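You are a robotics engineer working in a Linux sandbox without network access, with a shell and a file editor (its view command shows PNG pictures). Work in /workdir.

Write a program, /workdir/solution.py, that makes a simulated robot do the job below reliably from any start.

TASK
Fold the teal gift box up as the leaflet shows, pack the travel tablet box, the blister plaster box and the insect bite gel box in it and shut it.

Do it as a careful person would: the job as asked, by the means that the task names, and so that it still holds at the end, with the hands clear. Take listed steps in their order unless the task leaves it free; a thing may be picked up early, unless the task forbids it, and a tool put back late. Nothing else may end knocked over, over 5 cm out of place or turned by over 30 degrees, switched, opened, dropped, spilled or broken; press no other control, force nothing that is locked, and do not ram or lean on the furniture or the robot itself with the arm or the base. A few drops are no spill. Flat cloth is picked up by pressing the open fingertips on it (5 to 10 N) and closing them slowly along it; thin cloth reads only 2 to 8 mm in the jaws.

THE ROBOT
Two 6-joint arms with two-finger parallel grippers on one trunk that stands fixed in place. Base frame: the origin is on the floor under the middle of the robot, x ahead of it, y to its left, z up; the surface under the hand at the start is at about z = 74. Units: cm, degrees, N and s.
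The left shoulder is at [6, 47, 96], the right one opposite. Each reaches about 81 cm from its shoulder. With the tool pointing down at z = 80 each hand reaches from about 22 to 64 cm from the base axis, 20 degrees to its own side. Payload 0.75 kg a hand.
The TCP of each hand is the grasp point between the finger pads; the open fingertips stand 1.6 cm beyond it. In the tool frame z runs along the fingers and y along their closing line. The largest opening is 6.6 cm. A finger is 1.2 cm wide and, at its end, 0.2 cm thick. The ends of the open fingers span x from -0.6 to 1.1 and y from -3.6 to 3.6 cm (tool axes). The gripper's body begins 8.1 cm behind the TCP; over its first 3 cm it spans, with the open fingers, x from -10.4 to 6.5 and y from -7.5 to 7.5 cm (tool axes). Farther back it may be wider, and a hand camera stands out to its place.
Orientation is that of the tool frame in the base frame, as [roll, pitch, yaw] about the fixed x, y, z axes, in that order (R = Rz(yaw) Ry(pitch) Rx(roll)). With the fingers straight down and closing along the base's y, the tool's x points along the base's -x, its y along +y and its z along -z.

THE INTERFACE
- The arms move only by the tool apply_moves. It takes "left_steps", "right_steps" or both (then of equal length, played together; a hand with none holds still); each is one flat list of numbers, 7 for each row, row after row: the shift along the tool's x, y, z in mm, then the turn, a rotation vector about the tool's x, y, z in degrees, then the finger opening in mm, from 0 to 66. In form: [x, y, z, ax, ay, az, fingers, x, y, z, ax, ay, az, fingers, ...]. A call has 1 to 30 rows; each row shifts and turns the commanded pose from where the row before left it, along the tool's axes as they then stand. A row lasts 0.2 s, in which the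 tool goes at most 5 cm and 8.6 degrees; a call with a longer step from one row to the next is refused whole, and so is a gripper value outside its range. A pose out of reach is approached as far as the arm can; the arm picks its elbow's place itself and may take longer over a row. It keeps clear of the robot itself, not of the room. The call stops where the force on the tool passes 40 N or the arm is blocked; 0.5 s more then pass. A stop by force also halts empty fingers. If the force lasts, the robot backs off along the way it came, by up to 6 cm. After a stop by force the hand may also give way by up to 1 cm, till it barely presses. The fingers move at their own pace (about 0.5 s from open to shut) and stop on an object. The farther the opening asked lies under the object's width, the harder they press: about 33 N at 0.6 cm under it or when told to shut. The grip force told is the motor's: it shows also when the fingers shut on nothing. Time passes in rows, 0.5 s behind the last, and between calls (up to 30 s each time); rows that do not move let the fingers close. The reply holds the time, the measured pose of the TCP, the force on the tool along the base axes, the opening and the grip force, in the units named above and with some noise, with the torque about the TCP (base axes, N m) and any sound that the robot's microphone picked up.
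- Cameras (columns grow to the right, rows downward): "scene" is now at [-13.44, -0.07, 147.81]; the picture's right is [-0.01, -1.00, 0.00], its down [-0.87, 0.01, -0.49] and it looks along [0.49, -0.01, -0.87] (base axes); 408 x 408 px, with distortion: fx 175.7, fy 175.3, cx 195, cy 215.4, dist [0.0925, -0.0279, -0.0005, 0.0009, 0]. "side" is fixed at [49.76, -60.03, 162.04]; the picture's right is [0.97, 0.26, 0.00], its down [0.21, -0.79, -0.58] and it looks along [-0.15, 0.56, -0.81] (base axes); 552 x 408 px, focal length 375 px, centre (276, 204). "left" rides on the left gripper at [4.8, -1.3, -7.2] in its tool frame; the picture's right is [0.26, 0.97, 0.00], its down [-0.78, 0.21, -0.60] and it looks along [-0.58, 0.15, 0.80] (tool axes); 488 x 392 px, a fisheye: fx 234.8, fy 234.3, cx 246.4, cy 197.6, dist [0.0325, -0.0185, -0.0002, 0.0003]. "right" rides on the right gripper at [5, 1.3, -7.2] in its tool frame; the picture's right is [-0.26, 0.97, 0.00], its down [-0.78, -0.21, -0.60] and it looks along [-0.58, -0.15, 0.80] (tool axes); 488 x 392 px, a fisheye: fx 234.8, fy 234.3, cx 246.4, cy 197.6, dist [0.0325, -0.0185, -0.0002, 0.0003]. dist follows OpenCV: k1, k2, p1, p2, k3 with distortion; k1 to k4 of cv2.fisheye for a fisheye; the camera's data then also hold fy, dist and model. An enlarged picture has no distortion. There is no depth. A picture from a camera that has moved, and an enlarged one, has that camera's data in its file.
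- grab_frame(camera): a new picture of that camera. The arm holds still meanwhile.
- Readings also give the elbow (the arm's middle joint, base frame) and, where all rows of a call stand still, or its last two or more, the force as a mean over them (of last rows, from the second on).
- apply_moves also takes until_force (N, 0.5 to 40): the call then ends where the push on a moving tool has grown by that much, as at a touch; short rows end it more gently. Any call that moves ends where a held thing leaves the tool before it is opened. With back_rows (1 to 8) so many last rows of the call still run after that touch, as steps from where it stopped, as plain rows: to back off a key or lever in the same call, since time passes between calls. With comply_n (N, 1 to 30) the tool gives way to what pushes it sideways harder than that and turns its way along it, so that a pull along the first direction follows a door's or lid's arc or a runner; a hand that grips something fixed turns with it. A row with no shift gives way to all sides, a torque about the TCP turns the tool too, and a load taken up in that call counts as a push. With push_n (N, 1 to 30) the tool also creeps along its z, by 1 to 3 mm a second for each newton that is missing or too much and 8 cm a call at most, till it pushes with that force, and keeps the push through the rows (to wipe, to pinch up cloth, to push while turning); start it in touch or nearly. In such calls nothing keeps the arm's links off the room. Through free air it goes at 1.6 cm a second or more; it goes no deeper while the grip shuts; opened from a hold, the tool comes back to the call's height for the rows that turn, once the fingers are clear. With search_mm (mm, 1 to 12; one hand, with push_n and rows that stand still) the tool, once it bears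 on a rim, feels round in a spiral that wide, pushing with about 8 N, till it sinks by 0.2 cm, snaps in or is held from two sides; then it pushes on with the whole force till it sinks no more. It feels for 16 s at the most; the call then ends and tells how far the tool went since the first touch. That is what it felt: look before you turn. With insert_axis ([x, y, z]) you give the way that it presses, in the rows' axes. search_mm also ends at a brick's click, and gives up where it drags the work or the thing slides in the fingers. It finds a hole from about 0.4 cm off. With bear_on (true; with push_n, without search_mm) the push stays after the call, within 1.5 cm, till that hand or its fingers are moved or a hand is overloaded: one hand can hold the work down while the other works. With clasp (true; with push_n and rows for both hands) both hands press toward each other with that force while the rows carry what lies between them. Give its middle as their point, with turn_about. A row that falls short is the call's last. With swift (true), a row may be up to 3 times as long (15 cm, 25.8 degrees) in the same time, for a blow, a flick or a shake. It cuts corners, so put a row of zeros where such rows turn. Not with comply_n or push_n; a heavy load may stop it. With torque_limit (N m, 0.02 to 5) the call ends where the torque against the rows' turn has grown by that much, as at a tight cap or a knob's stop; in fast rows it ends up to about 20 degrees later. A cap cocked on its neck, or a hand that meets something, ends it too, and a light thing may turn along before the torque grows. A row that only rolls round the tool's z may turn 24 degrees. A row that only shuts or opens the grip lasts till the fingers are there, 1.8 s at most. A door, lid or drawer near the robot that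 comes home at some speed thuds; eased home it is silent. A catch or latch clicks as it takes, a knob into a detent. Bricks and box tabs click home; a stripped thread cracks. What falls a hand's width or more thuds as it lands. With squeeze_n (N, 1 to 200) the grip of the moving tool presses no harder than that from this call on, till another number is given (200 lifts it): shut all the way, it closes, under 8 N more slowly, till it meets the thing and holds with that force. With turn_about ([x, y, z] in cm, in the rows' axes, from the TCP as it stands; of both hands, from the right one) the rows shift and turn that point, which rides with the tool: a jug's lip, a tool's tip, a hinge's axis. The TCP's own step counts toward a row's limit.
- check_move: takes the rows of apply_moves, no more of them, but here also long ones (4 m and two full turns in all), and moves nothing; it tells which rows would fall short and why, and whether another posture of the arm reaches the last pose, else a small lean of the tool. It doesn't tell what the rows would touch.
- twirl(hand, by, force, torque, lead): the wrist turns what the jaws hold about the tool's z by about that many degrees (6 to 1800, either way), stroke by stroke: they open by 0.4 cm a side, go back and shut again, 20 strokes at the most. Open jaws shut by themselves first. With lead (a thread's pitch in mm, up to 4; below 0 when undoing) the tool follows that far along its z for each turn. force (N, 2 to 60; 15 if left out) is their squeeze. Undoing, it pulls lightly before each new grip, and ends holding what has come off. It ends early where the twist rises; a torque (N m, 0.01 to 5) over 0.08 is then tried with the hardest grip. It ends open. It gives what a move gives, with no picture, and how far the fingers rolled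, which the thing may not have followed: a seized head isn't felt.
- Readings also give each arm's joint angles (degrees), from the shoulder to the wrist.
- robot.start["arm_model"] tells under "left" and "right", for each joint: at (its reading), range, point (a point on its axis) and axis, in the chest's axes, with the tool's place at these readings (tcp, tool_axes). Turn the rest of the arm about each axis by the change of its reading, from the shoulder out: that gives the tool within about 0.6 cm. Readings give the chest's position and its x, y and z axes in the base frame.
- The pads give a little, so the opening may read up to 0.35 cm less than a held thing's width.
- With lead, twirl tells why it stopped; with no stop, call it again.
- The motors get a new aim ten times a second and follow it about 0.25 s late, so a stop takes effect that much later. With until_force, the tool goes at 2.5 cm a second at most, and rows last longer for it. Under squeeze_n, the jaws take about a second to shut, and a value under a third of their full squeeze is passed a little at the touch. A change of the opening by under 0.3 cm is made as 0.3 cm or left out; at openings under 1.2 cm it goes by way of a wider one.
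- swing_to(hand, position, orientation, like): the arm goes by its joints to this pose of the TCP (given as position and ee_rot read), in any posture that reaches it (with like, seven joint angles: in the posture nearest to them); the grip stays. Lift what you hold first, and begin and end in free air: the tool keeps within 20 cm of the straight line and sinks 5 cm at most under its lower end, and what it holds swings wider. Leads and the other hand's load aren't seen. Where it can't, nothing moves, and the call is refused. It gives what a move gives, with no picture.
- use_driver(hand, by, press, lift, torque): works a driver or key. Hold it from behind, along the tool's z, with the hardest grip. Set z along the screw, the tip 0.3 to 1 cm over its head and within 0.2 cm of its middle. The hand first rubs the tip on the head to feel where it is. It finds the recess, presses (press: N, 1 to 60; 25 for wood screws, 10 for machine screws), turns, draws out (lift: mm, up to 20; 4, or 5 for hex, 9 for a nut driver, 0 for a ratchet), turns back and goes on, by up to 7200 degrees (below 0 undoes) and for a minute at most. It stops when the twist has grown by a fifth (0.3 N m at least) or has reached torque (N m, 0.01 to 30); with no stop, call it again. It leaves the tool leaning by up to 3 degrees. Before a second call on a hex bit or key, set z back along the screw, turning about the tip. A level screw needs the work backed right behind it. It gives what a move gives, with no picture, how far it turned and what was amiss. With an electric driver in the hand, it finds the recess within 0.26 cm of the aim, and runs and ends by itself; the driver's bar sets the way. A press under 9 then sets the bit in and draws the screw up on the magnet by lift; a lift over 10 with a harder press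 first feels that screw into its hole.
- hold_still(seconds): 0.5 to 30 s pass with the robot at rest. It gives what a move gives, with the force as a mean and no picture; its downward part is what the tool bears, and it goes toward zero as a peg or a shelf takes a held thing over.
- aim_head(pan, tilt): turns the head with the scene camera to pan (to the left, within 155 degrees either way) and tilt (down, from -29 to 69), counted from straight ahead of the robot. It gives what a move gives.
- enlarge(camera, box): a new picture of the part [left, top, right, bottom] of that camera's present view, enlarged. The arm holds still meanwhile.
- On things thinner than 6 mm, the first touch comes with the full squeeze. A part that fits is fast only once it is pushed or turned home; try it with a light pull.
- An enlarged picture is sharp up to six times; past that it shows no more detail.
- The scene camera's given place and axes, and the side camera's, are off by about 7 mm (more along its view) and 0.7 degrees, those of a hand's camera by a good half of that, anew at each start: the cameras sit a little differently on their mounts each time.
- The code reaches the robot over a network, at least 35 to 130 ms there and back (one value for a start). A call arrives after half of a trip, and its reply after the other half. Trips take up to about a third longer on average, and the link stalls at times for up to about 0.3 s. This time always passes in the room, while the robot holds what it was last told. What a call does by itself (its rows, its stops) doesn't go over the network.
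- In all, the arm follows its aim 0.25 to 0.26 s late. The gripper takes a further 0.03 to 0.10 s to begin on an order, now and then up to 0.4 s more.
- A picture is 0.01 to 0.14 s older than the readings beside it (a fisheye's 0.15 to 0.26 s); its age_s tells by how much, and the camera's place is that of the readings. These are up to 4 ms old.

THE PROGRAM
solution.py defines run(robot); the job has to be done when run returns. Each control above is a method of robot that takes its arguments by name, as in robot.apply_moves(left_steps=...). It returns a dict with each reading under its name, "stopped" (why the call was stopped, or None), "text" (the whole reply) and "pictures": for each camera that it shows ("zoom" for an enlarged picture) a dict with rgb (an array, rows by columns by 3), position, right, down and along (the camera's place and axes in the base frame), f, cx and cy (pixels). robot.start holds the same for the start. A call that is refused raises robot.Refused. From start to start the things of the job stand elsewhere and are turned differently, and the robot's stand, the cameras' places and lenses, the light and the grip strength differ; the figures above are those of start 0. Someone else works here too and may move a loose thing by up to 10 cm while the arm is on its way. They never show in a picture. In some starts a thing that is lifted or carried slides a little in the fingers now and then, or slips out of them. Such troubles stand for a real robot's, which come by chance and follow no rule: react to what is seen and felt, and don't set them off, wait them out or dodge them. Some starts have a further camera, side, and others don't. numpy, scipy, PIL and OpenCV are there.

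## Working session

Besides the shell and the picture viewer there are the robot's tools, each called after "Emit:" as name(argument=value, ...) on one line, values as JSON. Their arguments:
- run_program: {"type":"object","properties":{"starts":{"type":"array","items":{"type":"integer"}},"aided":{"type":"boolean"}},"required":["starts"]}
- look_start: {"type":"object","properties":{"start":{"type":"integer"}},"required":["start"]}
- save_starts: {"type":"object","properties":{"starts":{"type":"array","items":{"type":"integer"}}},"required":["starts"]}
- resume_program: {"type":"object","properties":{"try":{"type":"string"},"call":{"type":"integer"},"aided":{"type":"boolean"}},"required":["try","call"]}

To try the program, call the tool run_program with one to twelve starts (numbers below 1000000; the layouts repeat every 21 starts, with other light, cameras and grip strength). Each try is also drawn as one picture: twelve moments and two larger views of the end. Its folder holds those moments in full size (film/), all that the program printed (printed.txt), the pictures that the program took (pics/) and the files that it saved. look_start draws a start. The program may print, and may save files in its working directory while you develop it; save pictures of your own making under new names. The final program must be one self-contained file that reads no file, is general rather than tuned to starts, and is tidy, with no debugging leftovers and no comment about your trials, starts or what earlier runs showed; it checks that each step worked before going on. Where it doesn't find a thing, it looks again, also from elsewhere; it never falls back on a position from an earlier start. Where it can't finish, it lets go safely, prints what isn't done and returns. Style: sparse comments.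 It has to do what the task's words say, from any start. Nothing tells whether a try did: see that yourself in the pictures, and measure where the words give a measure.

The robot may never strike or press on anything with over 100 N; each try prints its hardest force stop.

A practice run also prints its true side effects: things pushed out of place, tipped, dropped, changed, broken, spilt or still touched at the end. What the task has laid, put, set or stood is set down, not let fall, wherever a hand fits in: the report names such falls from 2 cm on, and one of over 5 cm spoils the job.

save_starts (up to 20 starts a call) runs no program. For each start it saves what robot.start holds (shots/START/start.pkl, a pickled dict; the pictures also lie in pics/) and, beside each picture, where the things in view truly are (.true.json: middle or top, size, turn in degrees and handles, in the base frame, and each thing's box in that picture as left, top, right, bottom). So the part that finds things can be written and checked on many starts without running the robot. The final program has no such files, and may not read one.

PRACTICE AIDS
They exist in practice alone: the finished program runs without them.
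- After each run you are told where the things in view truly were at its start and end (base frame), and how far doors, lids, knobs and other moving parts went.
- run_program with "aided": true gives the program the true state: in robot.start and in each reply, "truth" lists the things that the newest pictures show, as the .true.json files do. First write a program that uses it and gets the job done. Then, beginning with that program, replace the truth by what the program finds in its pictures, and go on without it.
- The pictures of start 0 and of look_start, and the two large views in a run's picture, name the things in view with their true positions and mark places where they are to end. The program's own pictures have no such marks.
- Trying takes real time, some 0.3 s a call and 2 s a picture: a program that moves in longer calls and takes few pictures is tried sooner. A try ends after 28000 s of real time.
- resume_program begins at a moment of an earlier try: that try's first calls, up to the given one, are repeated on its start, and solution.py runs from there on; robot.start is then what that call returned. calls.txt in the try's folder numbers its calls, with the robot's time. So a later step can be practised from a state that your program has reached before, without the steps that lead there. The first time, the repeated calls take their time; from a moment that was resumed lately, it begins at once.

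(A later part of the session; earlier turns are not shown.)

```bash
cd /workdir && cat runs/096_start4218/printed.txt; cat runs/096_start4218/calls.txt | cut -c1-160; ls runs/096_start4218/pics; ls dev; wc -l dev/*.py
```

```text
Gave up at: measuring the head camera. Not done: finding the blank, clearing the work place, centring the blank, folding the sides, folding the ears, folding the front wall, folding the back wall, bending the wings and the flap, packing the cartons, shutting the lid.
1 1.4 s swing_to
2 2.9 s swing_to
3 2.9 s grab_frame
4 3.2 s enlarge
5 7.0 s apply_moves
6 7.9 s apply_moves
7 7.9 s grab_frame
8 11.4 s apply_moves
9 11.4 s grab_frame
10 14.9 s apply_moves
11 14.9 s grab_frame
12 18.4 s apply_moves
13 18.4 s grab_frame
14 22.4 s apply_moves
15 22.5 s grab_frame
16 25.9 s apply_moves
17 26.0 s grab_frame
18 27.4 s apply_moves
19 31.9 s apply_moves
20 32.0 s enlarge
21 35.7 s apply_moves
22 35.8 s grab_frame
23 39.2 s apply_moves
24 39.2 s grab_frame
25 42.7 s apply_moves
26 42.7 s grab_frame
27 46.2 s apply_moves
28 46.2 s grab_frame
29 49.6 s apply_moves
30 49.7 s grab_frame
31 53.1 s apply_moves
32 53.2 s grab_frame
33 54.6 s apply_moves
34 59.1 s apply_moves
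35 59.2 s enlarge
36 59.6 s enlarge
37 62.2 s apply_moves
38 63.7 s apply_moves
39 65.1 s apply_moves
40 67.2 s apply_moves
000_left.json
000_left.png
000_right.json
000_right.png
000_scene.json
000_scene.png
000_side.json
000_side.png
003_scene.json
003_scene.png
004_zoom.json
004_zoom.png
007_left.json
007_left.png
010_left.json
010_left.png
013_left.json
013_left.png
015_left.json
015_left.png
018_left.json
018_left.png
020_left.json
020_left.png
024_zoom.json
024_zoom.png
026_right.json
026_right.png
029_right.json
029_right.png
031_right.json
031_right.png
034_right.json
034_right.png
036_right.json
036_right.png
039_right.json
039_right.png
043_zoom.json
043_zoom.png
044_zoom.json
044_zoom.png
a_base.py
an1.py
an2.py
an3.py
an4.py
an5.py
an6.py
an7.py
an8.py
b_arm.py
build.py
c_box.py
c_eyes.py
c_find.py
c_fit.py
c_see.py
d_fold.py
d_job0.py
d_pack.py
e1.py
e2.py
e_job.py
ed.py
exp1.py
f_run.py
fake.py
fit0.py
h1.py
h2.py
h3.py
h4.py
h5.py
h6.py
h7.py
harness.py
kin.py
lib.py
lint.py
lk.py
mont.py
off.py
p_tmp.py
release.py
t1.py
t10.py
t11.py
t12.py
t13.py
t14.py
t15.py
t16.py
t17.py
t18.py
t19.py
t2.py
t3.py
t4.py
t5.py
t6.py
t7.py
t8.py
t9.py
x_dbg.py
x_eyes.py
    63 dev/a_base.py
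    38 dev/an1.py
    29 dev/an2.py
    37 dev/an3.py
    18 dev/an4.py
    12 dev/an5.py
    16 dev/an6.py
    16 dev/an7.py
    14 dev/an8.py
   289 dev/b_arm.py
     3 dev/build.py
    75 dev/c_box.py
   180 dev/c_eyes.py
    39 dev/c_find.py
   193 dev/c_fit.py
   143 dev/c_see.py
   539 dev/d_fold.py
    25 dev/d_job0.py
   103 dev/d_pack.py
    54 dev/e1.py
     2 dev/e2.py
   278 dev/e_job.py
    11 dev/ed.py
    38 dev/exp1.py
    16 dev/f_run.py
     8 dev/fake.py
    56 dev/fit0.py
    16 dev/h1.py
    12 dev/h2.py
    34 dev/h3.py
     6 dev/h4.py
    10 dev/h5.py
    10 dev/h6.py
    29 dev/h7.py
    67 dev/harness.py
    30 dev/kin.py
     2 dev/lib.py
    21 dev/lint.py
     9 dev/lk.py
     7 dev/mont.py
     6 dev/off.py
     7 dev/p_tmp.py
     6 dev/release.py
     9 dev/t1.py
    13 dev/t10.py
    14 dev/t11.py
    12 dev/t12.py
     7 dev/t13.py
    14 dev/t14.py
    21 dev/t15.py
    53 dev/t16.py
    14 dev/t17.py
    11 dev/t18.py
    13 dev/t19.py
    12 dev/t2.py
     8 dev/t3.py
    29 dev/t4.py
    15 dev/t5.py
    15 dev/t6.py
    18 dev/t7.py
    12 dev/t8.py
    17 dev/t9.py
   101 dev/x_dbg.py
    60 dev/x_eyes.py
  3035 total
```

View /workdir/runs/096_start4218/film.png

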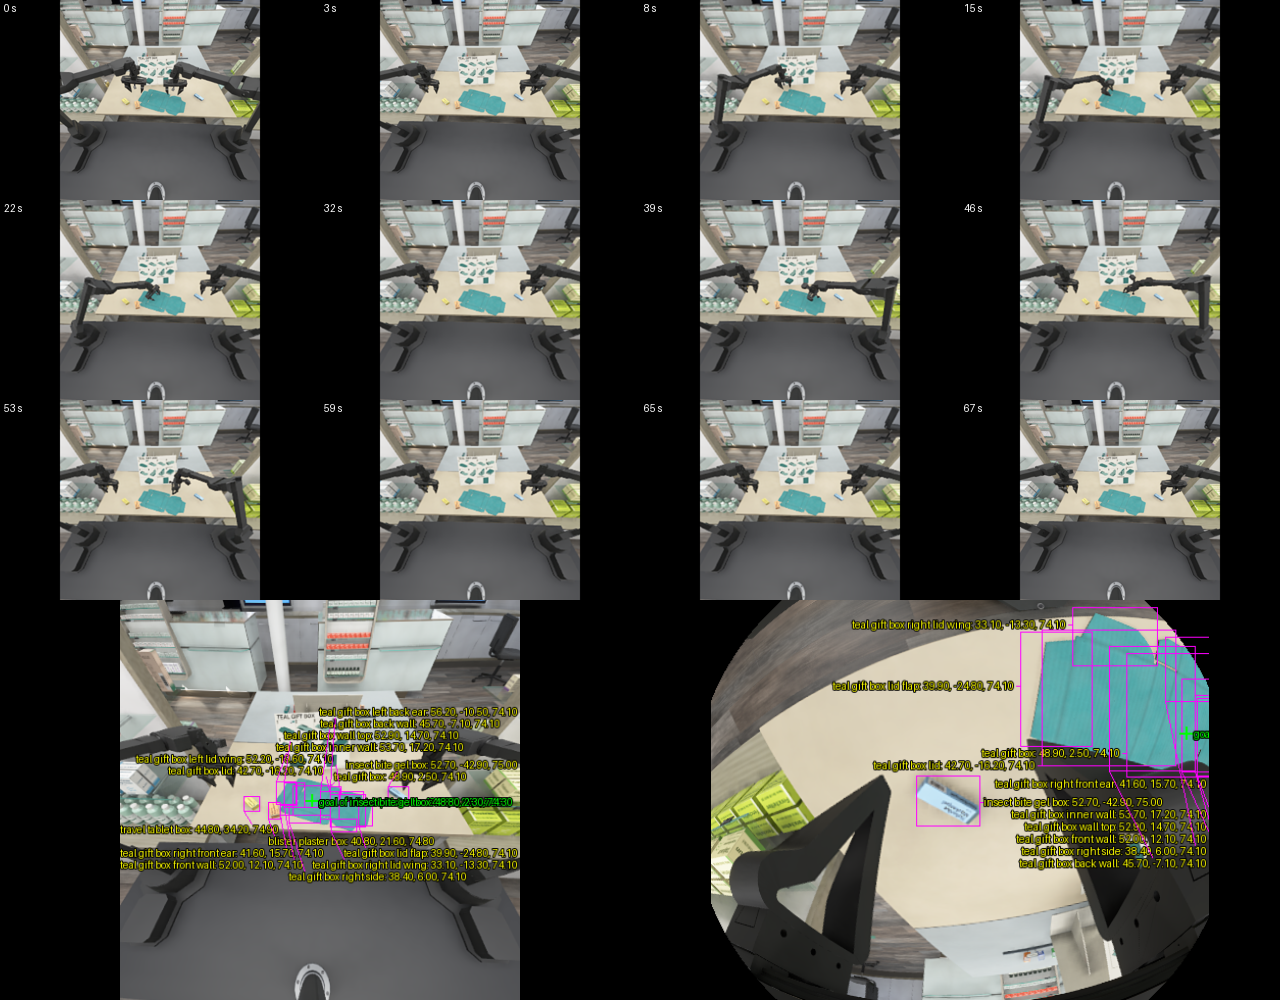

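```bash
cd /workdir && sed -n 1,520p solution.py
```

```text
"""Folds the teal gift box, packs the three cartons and shuts it.  Units: cm, degrees, N."""
import re

import cv2
import numpy as np
from scipy.ndimage import map_coordinates
from scipy.optimize import least_squares, minimize
from scipy.spatial.transform import Rotation

TABLE = 74.0
CARD = 0.3
X, Y, Z = np.eye(3)


class Failed(Exception):
    pass


class Stopped(Failed):
    pass


def vec(*values):
    return np.array(values, float)


def unit(v):
    v = np.asarray(v, float)
    return v / np.linalg.norm(v, axis=-1, keepdims=True)


def sin(a):
    return np.sin(np.radians(a))


def cos(a):
    return np.cos(np.radians(a))


def atan2(y, x):
    return np.degrees(np.arctan2(y, x))


def wrap(a):
    return (a + 180) % 360 - 180


def rot(v):
    return cv2.Rodrigues(np.radians(np.asarray(v, float)))[0]


def rotvec(R):
    return Rotation.from_matrix(R).as_rotvec(degrees=True)


def tool_frame(z, x):
    z = unit(z)
    x = unit(x - z * (z @ x))
    return np.column_stack([x, np.cross(z, x), z])


def polar(radius, angle):
    return vec(radius * cos(angle), radius * sin(angle))


# ---------------------------------------------------------------- arms

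JOINTS = [0, 1, 3, 4, 5, 6]
LOW = vec(-170, -100, 5, -170, -100, -170)
HIGH = vec(170, 69.5, 175, 170, 122, 170)
TIP = vec(0.55, 0, 1.6)
SAG = vec(0.2, 0.183, 0.18, 0.7, 0.4, 0.7)
FRICTION = vec(0.13, 0.5, 0.5, 0.22, 0.24, 0.2)
LOAD_FRICTION = vec(0, 0.09, 0, 0, 0, 0)
MOST_FORCE = 33


class Chain:
    """Kinematics of one arm; err holds joint zeros (6), shoulder shift (3), tilt (2) and link lengths (3)."""

    def __init__(self, shoulder, err=np.zeros(14)):
        self.sign = -np.sign(shoulder[1])
        self.zero = err[:6]
        self.origin = shoulder + err[6:9]
        self.base = rot([err[9], err[10], 0])
        self.upper = vec(5.955, 0, 30 + err[11])
        self.fore, self.hand = 30 + err[12], 19.97 + err[13]

    def links(self, q):
        q = q + self.zero
        R, p, axes, points = self.base, self.origin, [], []
        for angle, axis, step in zip(q, [Z * self.sign, Y, Y, Z * self.sign, Y, Z * self.sign],
                                     [0 * Z, self.upper, 0 * Z, self.fore * Z, 0 * Z, self.hand * Z]):
            axes.append(R @ axis)
            points.append(p)
            R = R @ rot(axis * angle)
            p = p + R @ step
        return p, R, np.array(axes), np.array(points)

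    def pose(self, q):
        return self.links(q)[:2]

    def joints(self, p, R, near=None):
        w = self.base.T @ (p - R[:, 2] * self.hand - self.origin)
        upper, reach = np.linalg.norm(self.upper), np.linalg.norm(w)
        c = (reach ** 2 - upper ** 2 - self.fore ** 2) / (2 * upper * self.fore)
        if abs(c) > 1:
            return None
        bend, offset = np.degrees(np.arccos(c)), atan2(self.upper[0], self.upper[2])
        waist = atan2(w[1], w[0])
        lift = atan2(np.hypot(w[0], w[1]), w[2]) - atan2(self.fore * sin(bend), upper + self.fore * c) - offset
        M = (self.base @ rot(Z * waist) @ rot(Y * (lift + bend + offset))).T @ R
        q = vec(waist * self.sign, lift, bend + offset, atan2(M[1, 2], M[0, 2]) * self.sign,
                atan2(np.hypot(M[0, 2], M[1, 2]), M[2, 2]), atan2(M[2, 1], -M[2, 0]) * self.sign) - self.zero
        if near is not None:
            q = near + wrap(q - near)
        return q

    def load(self, q, force=(0, 0, 0)):
        """Joint torques (N m) from the arm's weight and from pressing with that force."""
        p, R, axes, P = self.links(q)
        masses = [(1, 0.79, P[1] + 0.68 * (P[2] - P[1])), (2, 0.73, P[2] + 0.62 * (P[4] - P[2])),
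                  (4, 0.115, P[4] + 4.7 * R[:, 2]), (5, 0.6, p - 10 * R[:, 2] - 0.8 * R[:, 0])]
        torque = np.cross(axes, p + R @ TIP - P) @ np.asarray(force) * -0.01
        for link, mass, centre in masses:
            torque[:link + 1] += (np.cross(axes, centre - P)[:, 2] * -0.0981 * mass)[:link + 1]
        return torque

    def felt(self, q, torque):
        """The size of the force that the robot reckons from those motor torques."""
        p, _, axes, P = self.links(q)
        J = np.hstack([np.cross(axes, p - P) / 100, axes])
        return np.linalg.norm(np.linalg.solve(J.T @ J + 1e-4 * np.eye(6), J.T @ torque)[:3])


class Pose:
    """The point midway between the fingertips, the tool's axes, the opening and the force to press with."""

    def __init__(self, tip, R, width, force=(0, 0, 0)):
        self.tip, self.R, self.width, self.force = np.asarray(tip, float), R, width, np.asarray(force, float)

    def moved(self, shift=(0, 0, 0), width=None, force=None):
        return Pose(self.tip + shift, self.R, self.width if width is None else width,
                    self.force if force is None else force)

    def blend(self, other, t):
        return Pose(self.tip + t * (other.tip - self.tip), self.R @ rot(t * rotvec(self.R.T @ other.R)),
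                    self.width + t * (other.width - self.width), self.force + t * (other.force - self.force))


class Arm:
    """Turns true fingertip poses into commands that allow for the sag and friction of the joints."""

    def __init__(self, name, start):
        self.name = name
        self.shoulder = np.array(start['arm_model'][name]['point'][1]) + np.round(start['chest position'])
        self.nominal = self.true = Chain(self.shoulder)
        self.mount = np.zeros(6)
        self.trim = {1: np.zeros(6), -1: np.zeros(6)}
        self.read(start)
        self.command = self.q.copy()
        self.aim = self.park = self.pose()

    def read(self, reply):
        n = self.name
        self.reading = (np.array(reply[n + '_position']),
                        Rotation.from_euler('xyz', reply[n + '_ee_rot'], degrees=True).as_matrix())
        self.q = np.array(reply[n + '_joint angles'])[JOINTS]
        fine = self.nominal.joints(*self.reading, near=self.q)
        if fine is not None and np.abs(fine - self.q).max() < 0.3:
            self.q = np.clip(fine, self.q - 0.05, self.q + 0.05)
        self.width, self.grip = reply[n + '_width'], reply[n + '_gripper_force']
        self.force = np.array(reply[n + '_contact_force'])

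    def pose(self):
        p, R = self.true.pose(self.q)
        return Pose(p + R @ TIP, R, self.width)

    def solve(self, pose, near=None):
        return self.true.joints(pose.tip - pose.R @ TIP, pose.R, near)

    def reaches(self, pose, margin=0.0):
        q = self.solve(pose)
        return q is not None and bool(np.all(q > LOW + margin) and np.all(q < HIGH - margin) and q[4] > 8)

    def commands(self, poses):
        """Joint commands for a run of poses, and the way in which each joint last moves."""
        at, out, way = self.q, [], np.zeros(6)
        for pose in poses:
            q = self.solve(pose, at)
            if q is None or np.any(q < LOW - 3) or np.any(q > HIGH + 3):
                raise Failed('a pose is out of reach of the %s arm' % self.name)
            torque = self.nominal.load(q, pose.force)
            way = np.where(np.abs(q - at) > 0.02, np.sign(q - at), way)
            band = FRICTION + LOAD_FRICTION * np.abs(torque)
            trim = np.where(way > 0, self.trim[1], np.where(way < 0, self.trim[-1], (self.trim[1] + self.trim[-1]) / 2))
            weight = self.nominal.load(q)
            effort = weight - torque + way * band / SAG
            effort *= min(1, MOST_FORCE / max(self.nominal.felt(q, effort), 1))
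            out.append(np.clip(q + SAG * (effort - weight) + trim, LOW - 4, HIGH + vec(4, 0.4, 2, 4, 3, 4)))
            at = np.where(np.abs(q - at) > 0.02, q, at)
        return out, way, q

    def row(self, before, after, width):
        (p, R), (p1, R1) = self.nominal.pose(before), self.nominal.pose(after)
        return vec(*(10 * R.T @ (p1 - p)), *rotvec(R.T @ R1), 10 * np.clip(width, 0, 6.6))

    def learn(self, way, wanted, before):
        for sign in (1, -1):
            moved = (way == sign) & (sign * (self.q - before) > 0.15)
            self.trim[sign] = np.clip(self.trim[sign] + 0.5 * moved * (wanted - self.q), -0.7, 0.7)


class Rig:
    """Both arms and the cameras."""

    def __init__(self, robot):
        self.robot = robot
        self.arms = {n: Arm(n, robot.start) for n in ('left', 'right')}
        self.last = robot.start
        self.heard = ''
        self.cameras = list(robot.start['pictures'])

    def call(self, control, **arguments):
        try:
            return self.take(getattr(self.robot, control)(**arguments))
        except self.robot.Refused as refusal:
            raise Failed(str(refusal))

    def take(self, reply):
        self.last = reply
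        self.heard += ''.join(re.findall(r'heard: .*', reply['text']))
        for arm in self.arms.values():
            if arm.name + '_position' in reply:
                arm.read(reply)
        return reply

    def swing(self, arm, pose):
        """Sets the commanded pose outright, whereas rows only add to it."""
        q = arm.solve(pose)
        q = q - SAG * arm.nominal.load(q)
        p, R = arm.nominal.pose(q)
        angles = Rotation.from_matrix(R).as_euler('xyz', degrees=True)
        self.call('swing_to', hand=arm.name, position=p.tolist(), orientation=angles.tolist(),
                  like=np.insert(q, 2, 0).tolist())
        arm.command, arm.aim, arm.trim = q, pose, {1: np.zeros(6), -1: np.zeros(6)}

    def move(self, paths, step=2.0, learn=False, **options):
        """Plays lists of poses (one list an arm, all of one length), at most `step` cm a row."""
        runs = {arm: [] for arm in paths}
        at = {arm: arm.aim for arm in paths}
        for goals in zip(*paths.values()):
            goals = dict(zip(paths, goals))
            size = max(max(np.linalg.norm(g.tip - at[a].tip), np.linalg.norm(rotvec(at[a].R.T @ g.R)) / 2.5,
                           np.linalg.norm(g.force - at[a].force) / 10)
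                       for a, g in goals.items())
            count = max(1, int(np.ceil(size / step)))
            for arm, goal in goals.items():
                runs[arm] += [at[arm].blend(goal, (i + 1) / count) for i in range(count)]
            at = goals
        if step > 0.6:
            for arm, run in runs.items():
                end, prior = run[-1], ([arm.aim] + run)[-2]
                run[-1:] = [prior.blend(end, t) for t in (0.7, 0.93, 1)]
        plans = {arm: arm.commands(run) for arm, run in runs.items()}
        before = {arm: arm.q for arm in paths}
        self.play({arm: [(q, p.width) for q, p in zip(plans[arm][0], runs[arm])] for arm in paths}, options)
        for arm, (_, way, wanted) in plans.items():
            arm.aim = at[arm]
            if learn:
                arm.learn(way, wanted, before[arm])

    def play(self, queue, options):
        """Sends joint commands as rows, halving those that are too long."""
        while any(queue.values()):
            rows, i = {arm: [] for arm in queue}, 0
            while i < min(30, len(next(iter(queue.values())))):
                last = {arm: todo[i - 1][0] if i else arm.command for arm, todo in queue.items()}
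                row = {arm: arm.row(last[arm], *todo[i]) for arm, todo in queue.items()}
                if any(np.linalg.norm(r[:3]) > 48 or np.linalg.norm(r[3:6]) > 8.3 for r in row.values()):
                    for arm, todo in queue.items():
                        todo.insert(i, ((last[arm] + todo[i][0]) / 2, todo[i][1]))
                    continue
                for arm in queue:
                    rows[arm] += row[arm].tolist()
                i += 1
            stopped = self.call('apply_moves', **{a.name + '_steps': r for a, r in rows.items()}, **options)['stopped']
            if stopped:
                self.recover(queue, stopped, i)
                continue
            for arm, todo in queue.items():
                arm.command = todo[i - 1][0]
                del todo[:i]

    def recover(self, queue, reason, sent):
        """A stop relaxes both arms: the idle one presses again, and a slip in the jaws does not end the move."""
        idle = {a: [(a.command, a.aim.width)] * 2 for a in self.arms.values() if a not in queue and a.aim.force.any()}
        for arm in self.arms.values():
            arm.command = arm.q - SAG * arm.nominal.load(arm.q) + (arm.trim[1] + arm.trim[-1]) / 2
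        self.play(idle, {})
        row = re.search(r'row (\d+)', reason)
        for todo in queue.values():
            del todo[:min(int(row[1]) - 1 if row else sent, len(todo) - 1)]
        if 'left the tool' not in reason:
            for arm, todo in queue.items():
                arm.aim = arm.pose().moved(width=todo[0][1])
            raise Stopped(reason)

    def travel(self, *goals):
        """Goes by the joints through free air to (arm, pose) goals."""
        paths = {}
        for arm, goal in goals:
            start, end = arm.solve(arm.aim, arm.q), arm.solve(goal)
            if end is None:
                raise Failed('a pose is out of reach of the %s arm' % arm.name)
            paths[arm] = []
            for t in np.linspace(0, 1, 7)[1:-1]:
                p, R = arm.true.pose((arm.q if start is None else start) * (1 - t) + end * t)
                pose = arm.aim.blend(goal, t)
                bent = Pose(p + R @ TIP, R, pose.width)
                bent = bent.moved(Z * max(0, pose.tip[2] - bent.tip[2]))
                paths[arm].append(bent if arm.reaches(bent) else Pose(p + R @ TIP, R, pose.width))
            paths[arm].append(goal)
        self.move(paths, 2.8, learn=True)
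        for arm, goal in goals:
            if not self.settle(arm, 0.6, 1):
                self.swing(arm, goal)

    def go(self, arm, *poses, step=2.0, learn=False, **options):
        self.move({arm: list(poses)}, step, learn, **options)

    def settle(self, arm, tolerance=0.12, tries=3):
        """Corrects what is left between aim and reading, for a hand in free air; tells whether that worked."""
        while np.linalg.norm(arm.pose().tip - arm.aim.tip) > tolerance:
            if not tries:
                return False
            self.go(arm, arm.aim, arm.aim, step=0.5, learn=True)
            tries -= 1
        return True

    def bear_down(self, arm, press):
        """Deepens the command of a hand that rests on something until it feels that much."""
        for _ in range(4):
            if arm.force[2] > press - 2 or np.linalg.norm(arm.force) > 29:
                break
            extra = arm.nominal.load(arm.q) - arm.nominal.load(arm.q, -1.2 * min(press - arm.force[2], 10) * Z)
            self.play({arm: [(arm.command + SAG * extra, arm.aim.width)] * 2}, {})

    def look(self, camera):
        return self.call('grab_frame', camera=camera)['pictures'][camera]

    def enlarge(self, camera, box):
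        return self.call('enlarge', camera=camera, box=[int(x) for x in box])['pictures']['zoom']


# ---------------------------------------------------------------- the things

def both_halves(half):
    return half + [(-u, v) for u, v in half[::-1]]


def blank_panels():
    """For each panel of the flat blank: its parent, the way out from its crease, its outline and its uncut sides."""
    panels = {
        'base': (None, None, both_halves([(8.65, -7.65), (8.65, 7.65)]), (0, 1, 2)),
        'front': ('base', (0, -1), both_halves([(8.65, -7.65), (8.65, -12.45)]), (1,)),
        'top': ('front', (0, -1), both_halves([(8.5, -12.45), (8.5, -13.15)]), (1,)),
        'inner': ('top', (0, -1), both_halves([(8.35, -13.15), (8.15, -17.63), (6.65, -17.63), (6.5, -17.87),
                                               (3.2, -17.87), (3.05, -17.63)]), ()),
        'back': ('base', (0, 1), both_halves([(8.65, 7.65), (8.65, 12.45)]), (1,)),
        'lid': ('back', (0, 1), both_halves([(8.2, 12.45), (8.2, 26.77)]), (0, 1, 2)),
        'flap': ('lid', (0, 1), both_halves([(7.85, 26.77), (6.6, 30.7)]), ())}
    for s in (-1, 1):
        for name, parent, out, outline, uncut in (
                (('side', s), 'base', (s, 0), [(8.65, -7.3), (13.45, -7.3), (13.45, 7.3), (8.65, 7.3)], (0, 2)),
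                (('ear', s, -1), ('side', s), (0, -1),
                 [(8.9, -7.3), (8.9, -13.15), (12.2, -13.15), (13.22, -11.2), (13.22, -7.3)], ()),
                (('ear', s, 1), ('side', s), (0, 1), [(8.9, 7.3), (8.9, 12.7), (12.25, 12.7), (13.3, 10.8), (13.3, 7.3)], ()),
                (('wing', s), 'lid', (s, 0),
                 [(8.2, 12.9), (9.7, 13.55), (11.0, 15.1), (12.3, 17.4), (12.3, 24.4), (8.2, 26.0)], ())):
            panels[name] = (parent, out, [(s * u, v) for u, v in outline], uncut)
    return panels


PANELS = blank_panels()
HINGES = list(PANELS)[1:]
ROLLED = {'front': 90, 'top': 88, 'inner': 92}


class Box:
    """The base's frame: u toward the robot, v toward the lid, so mirrored when the lid lies to the left."""

    def __init__(self, centre, yaw, angles=None):
        self.c, self.yaw = vec(centre[0], centre[1], TABLE), yaw
        self.angles = dict.fromkeys(HINGES, 0.0) | (angles or {})
        self.flip = 1 if cos(yaw) < 0 else -1
        self.A = rot(Z * yaw) @ np.diag([self.flip, 1, 1])

    def at(self, *p):
        return self.c + self.A @ vec(*p)

    def dir(self, *p):
        return self.A @ vec(*p)

    def placed(self, centre, yaw):
        return Box(centre, yaw, self.angles)

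    def bent(self, angles):
        return Box(self.c, self.yaw, self.angles | angles)

    def frames(self):
        """For each panel, the map from the flat blank's middle plane to the room."""
        out = {'base': (self.A, self.at(0, 0, CARD / 2))}
        for name, (parent, way, outline, _) in list(PANELS.items())[1:]:
            turn, pivot = rot(vec(way[1], -way[0], 0) * self.angles[name]), vec(*outline[0], 0)
            R, p = out[parent]
            out[name] = R @ turn, p + R @ (pivot - turn @ pivot)
        return out


class Carton:
    def __init__(self, name, size, hue):
        self.name, self.size, self.hue = name, vec(*size), hue
        self.c = self.axis = None

    def corners(self, centre=None, axis=None):
        if centre is None:
            centre, axis = self.c, self.axis
        return np.array([centre + a * axis * self.size[0] / 2 + b * np.cross(Z, axis) * self.size[1] / 2
                         for a, b in ((1, 1), (1, -1), (-1, -1), (-1, 1))])


# ---------------------------------------------------------------- cameras

class View:
    """A picture with its camera's pose."""

    def __init__(self, picture):
        self.pic = picture
        self.rgb = picture['rgb'].astype(np.float32)
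        u, _, v = np.linalg.svd(np.column_stack([picture['right'], picture['down'], picture['along']]))
        self.p, self.R = np.array(picture['position'], float), u @ v

    def project(self, points, p=None, R=None):
        pic = self.pic
        x, y, z = ((points - (self.p if p is None else p)) @ (self.R if R is None else R)).T
        k = pic.get('dist')
        if pic.get('model') == 'fisheye':
            r = np.hypot(x, y) + 1e-9
            t = np.minimum(np.arctan2(r, z), 1.45)
            s = t * (1 + t * t * (k[0] + t * t * (k[1] + t * t * (k[2] + t * t * k[3])))) / r
            u, v = x * s, y * s
        else:
            u, v = x / np.maximum(z, 0.1), y / np.maximum(z, 0.1)
            if k is not None:
                r2 = np.minimum(u * u + v * v, 3.0)
                s = 1 + r2 * (k[0] + r2 * (k[1] + r2 * k[4]))
                u, v = (u * s + 2 * k[2] * u * v + k[3] * (r2 + 2 * u * u),
                        v * s + k[2] * (r2 + 2 * v * v) + 2 * k[3] * u * v)
        return np.stack([pic['cx'] - 0.5 + pic['f'] * u, pic['cy'] - 0.5 + pic.get('fy', pic['f']) * v], -1)

    def sample(self, image, points):
        uv = self.project(points.reshape(-1, 3)).astype(np.float32).reshape(points.shape[:-1] + (2,))
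        return cv2.remap(image, uv[..., 0], uv[..., 1], cv2.INTER_LINEAR)


RIM = [[(0, -17.65), (4.55, -17.65)], [(4.7, -17.92), (6.5, -17.92)], [(6.65, -17.63), (8.15, -17.63), (8.35, -13.15)],
       [(8.9, -13.15), (12.2, -13.15), (13.22, -11.2), (13.22, -7.3)], [(13.45, -7.3), (13.45, 7.3)],
       [(13.3, 7.3), (13.3, 10.8), (12.25, 12.7), (8.9, 12.7)],
       [(11.0, 15.1), (12.3, 17.4), (12.3, 24.4), (8.4, 25.9)], [(7.8, 26.9), (6.6, 30.7), (0, 30.7)]]


def flat_rim():
    points, normals = [], []
    for line in RIM:
        for a, b in zip(np.array(line, float), np.array(line[1:], float)):
            length, d = np.linalg.norm(b - a), unit(b - a)
            for t in np.linspace(0.3, length - 0.3, int(length / 0.5)):
                for s in (1, -1):
                    points.append([s * (a[0] + d[0] * t), a[1] + d[1] * t, 0.15])
                    normals.append([s * d[1], -d[0], 0])
    return np.array(points), np.array(normals)


def fit_flat(view, box, reach, spread):
    """The camera pose that lays the blank's rim on its teal edges, and that pose's information matrix."""
    points, normals = flat_rim()
    points, normals, rgb = points @ box.A.T + box.c, normals @ box.A.T, view.rgb
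    total = rgb.sum(2) + 1
    teal = cv2.GaussianBlur((rgb[..., 1] - rgb[..., 0]) / 255, (0, 0), 0.7)
    inner = (((rgb[..., 1] - rgb[..., 0]) / total > 0.08) & (total > 100)).astype(np.float32)
    outer = ((rgb[..., 0] >= rgb[..., 1] * 0.93) & (total > 270)).astype(np.float32)
    p, R = view.p.copy(), view.R.copy()
    prior = np.diag(np.repeat(spread, 3) ** -2.0)
    for span in [s for s in (45, 30, 30, 20, 12, 8, 5, 3, 3) if s <= reach]:
        uv = view.project(points, p, R)
        along = unit(view.project(points + 0.05 * np.cross(Z, normals), p, R) - uv + 1e-9)
        n = view.project(points + 0.05 * normals, p, R) - uv
        n = unit(n - along * (n * along).sum(1)[:, None] + 1e-9)
        s = np.arange(-span - 3, span + 3.01, 0.5)
        line = uv[:, None] + n[:, None] * s[None, :, None]
        T, I, O = (map_coordinates(a, [line[..., 1], line[..., 0]], order=1) for a in (teal, inner, outer))
        drop = T[:, 5:-7] - T[:, 7:-5]
        score = drop * (I[:, :-12] > 0.9) * (O[:, 12:] > 0.9)
        i, k = np.arange(len(uv)), np.clip(score.argmax(1), 1, score.shape[1] - 2)
        a, b, c = drop[i, k - 1], drop[i, k], drop[i, k + 1]
        ok = (score[i, k] > 0.015) & (b >= a) & (b >= c) & (unit(points - p) @ R[:, 2] > 0.2)
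        if ok.sum() < 40:
            return None
        seen = (uv + n * (s[6:-6][k] + 0.25 * (a - c) / np.minimum(a - 2 * b + c, -1e-6))[:, None])[ok]
        sigma = max(span / 5, 0.5)
        for _ in range(3):
            def miss(x):
                return ((view.project(points[ok], p + x[:3], rot(x[3:]) @ R) - seen) * n[ok]).sum(1)
            r = miss(np.zeros(6))
            J = np.array([(miss(0.01 * e) - r) / 0.01 for e in np.eye(6)]).T
            w = 1 / (sigma ** 2 + r ** 2)
            info = J.T @ (J * w[:, None])
            x = -np.linalg.solve(info + prior, J.T @ (w * r) + prior @ np.r_[p - view.p, rotvec(R @ view.R.T)])
            p, R = p + x[:3], rot(x[3:]) @ R
```

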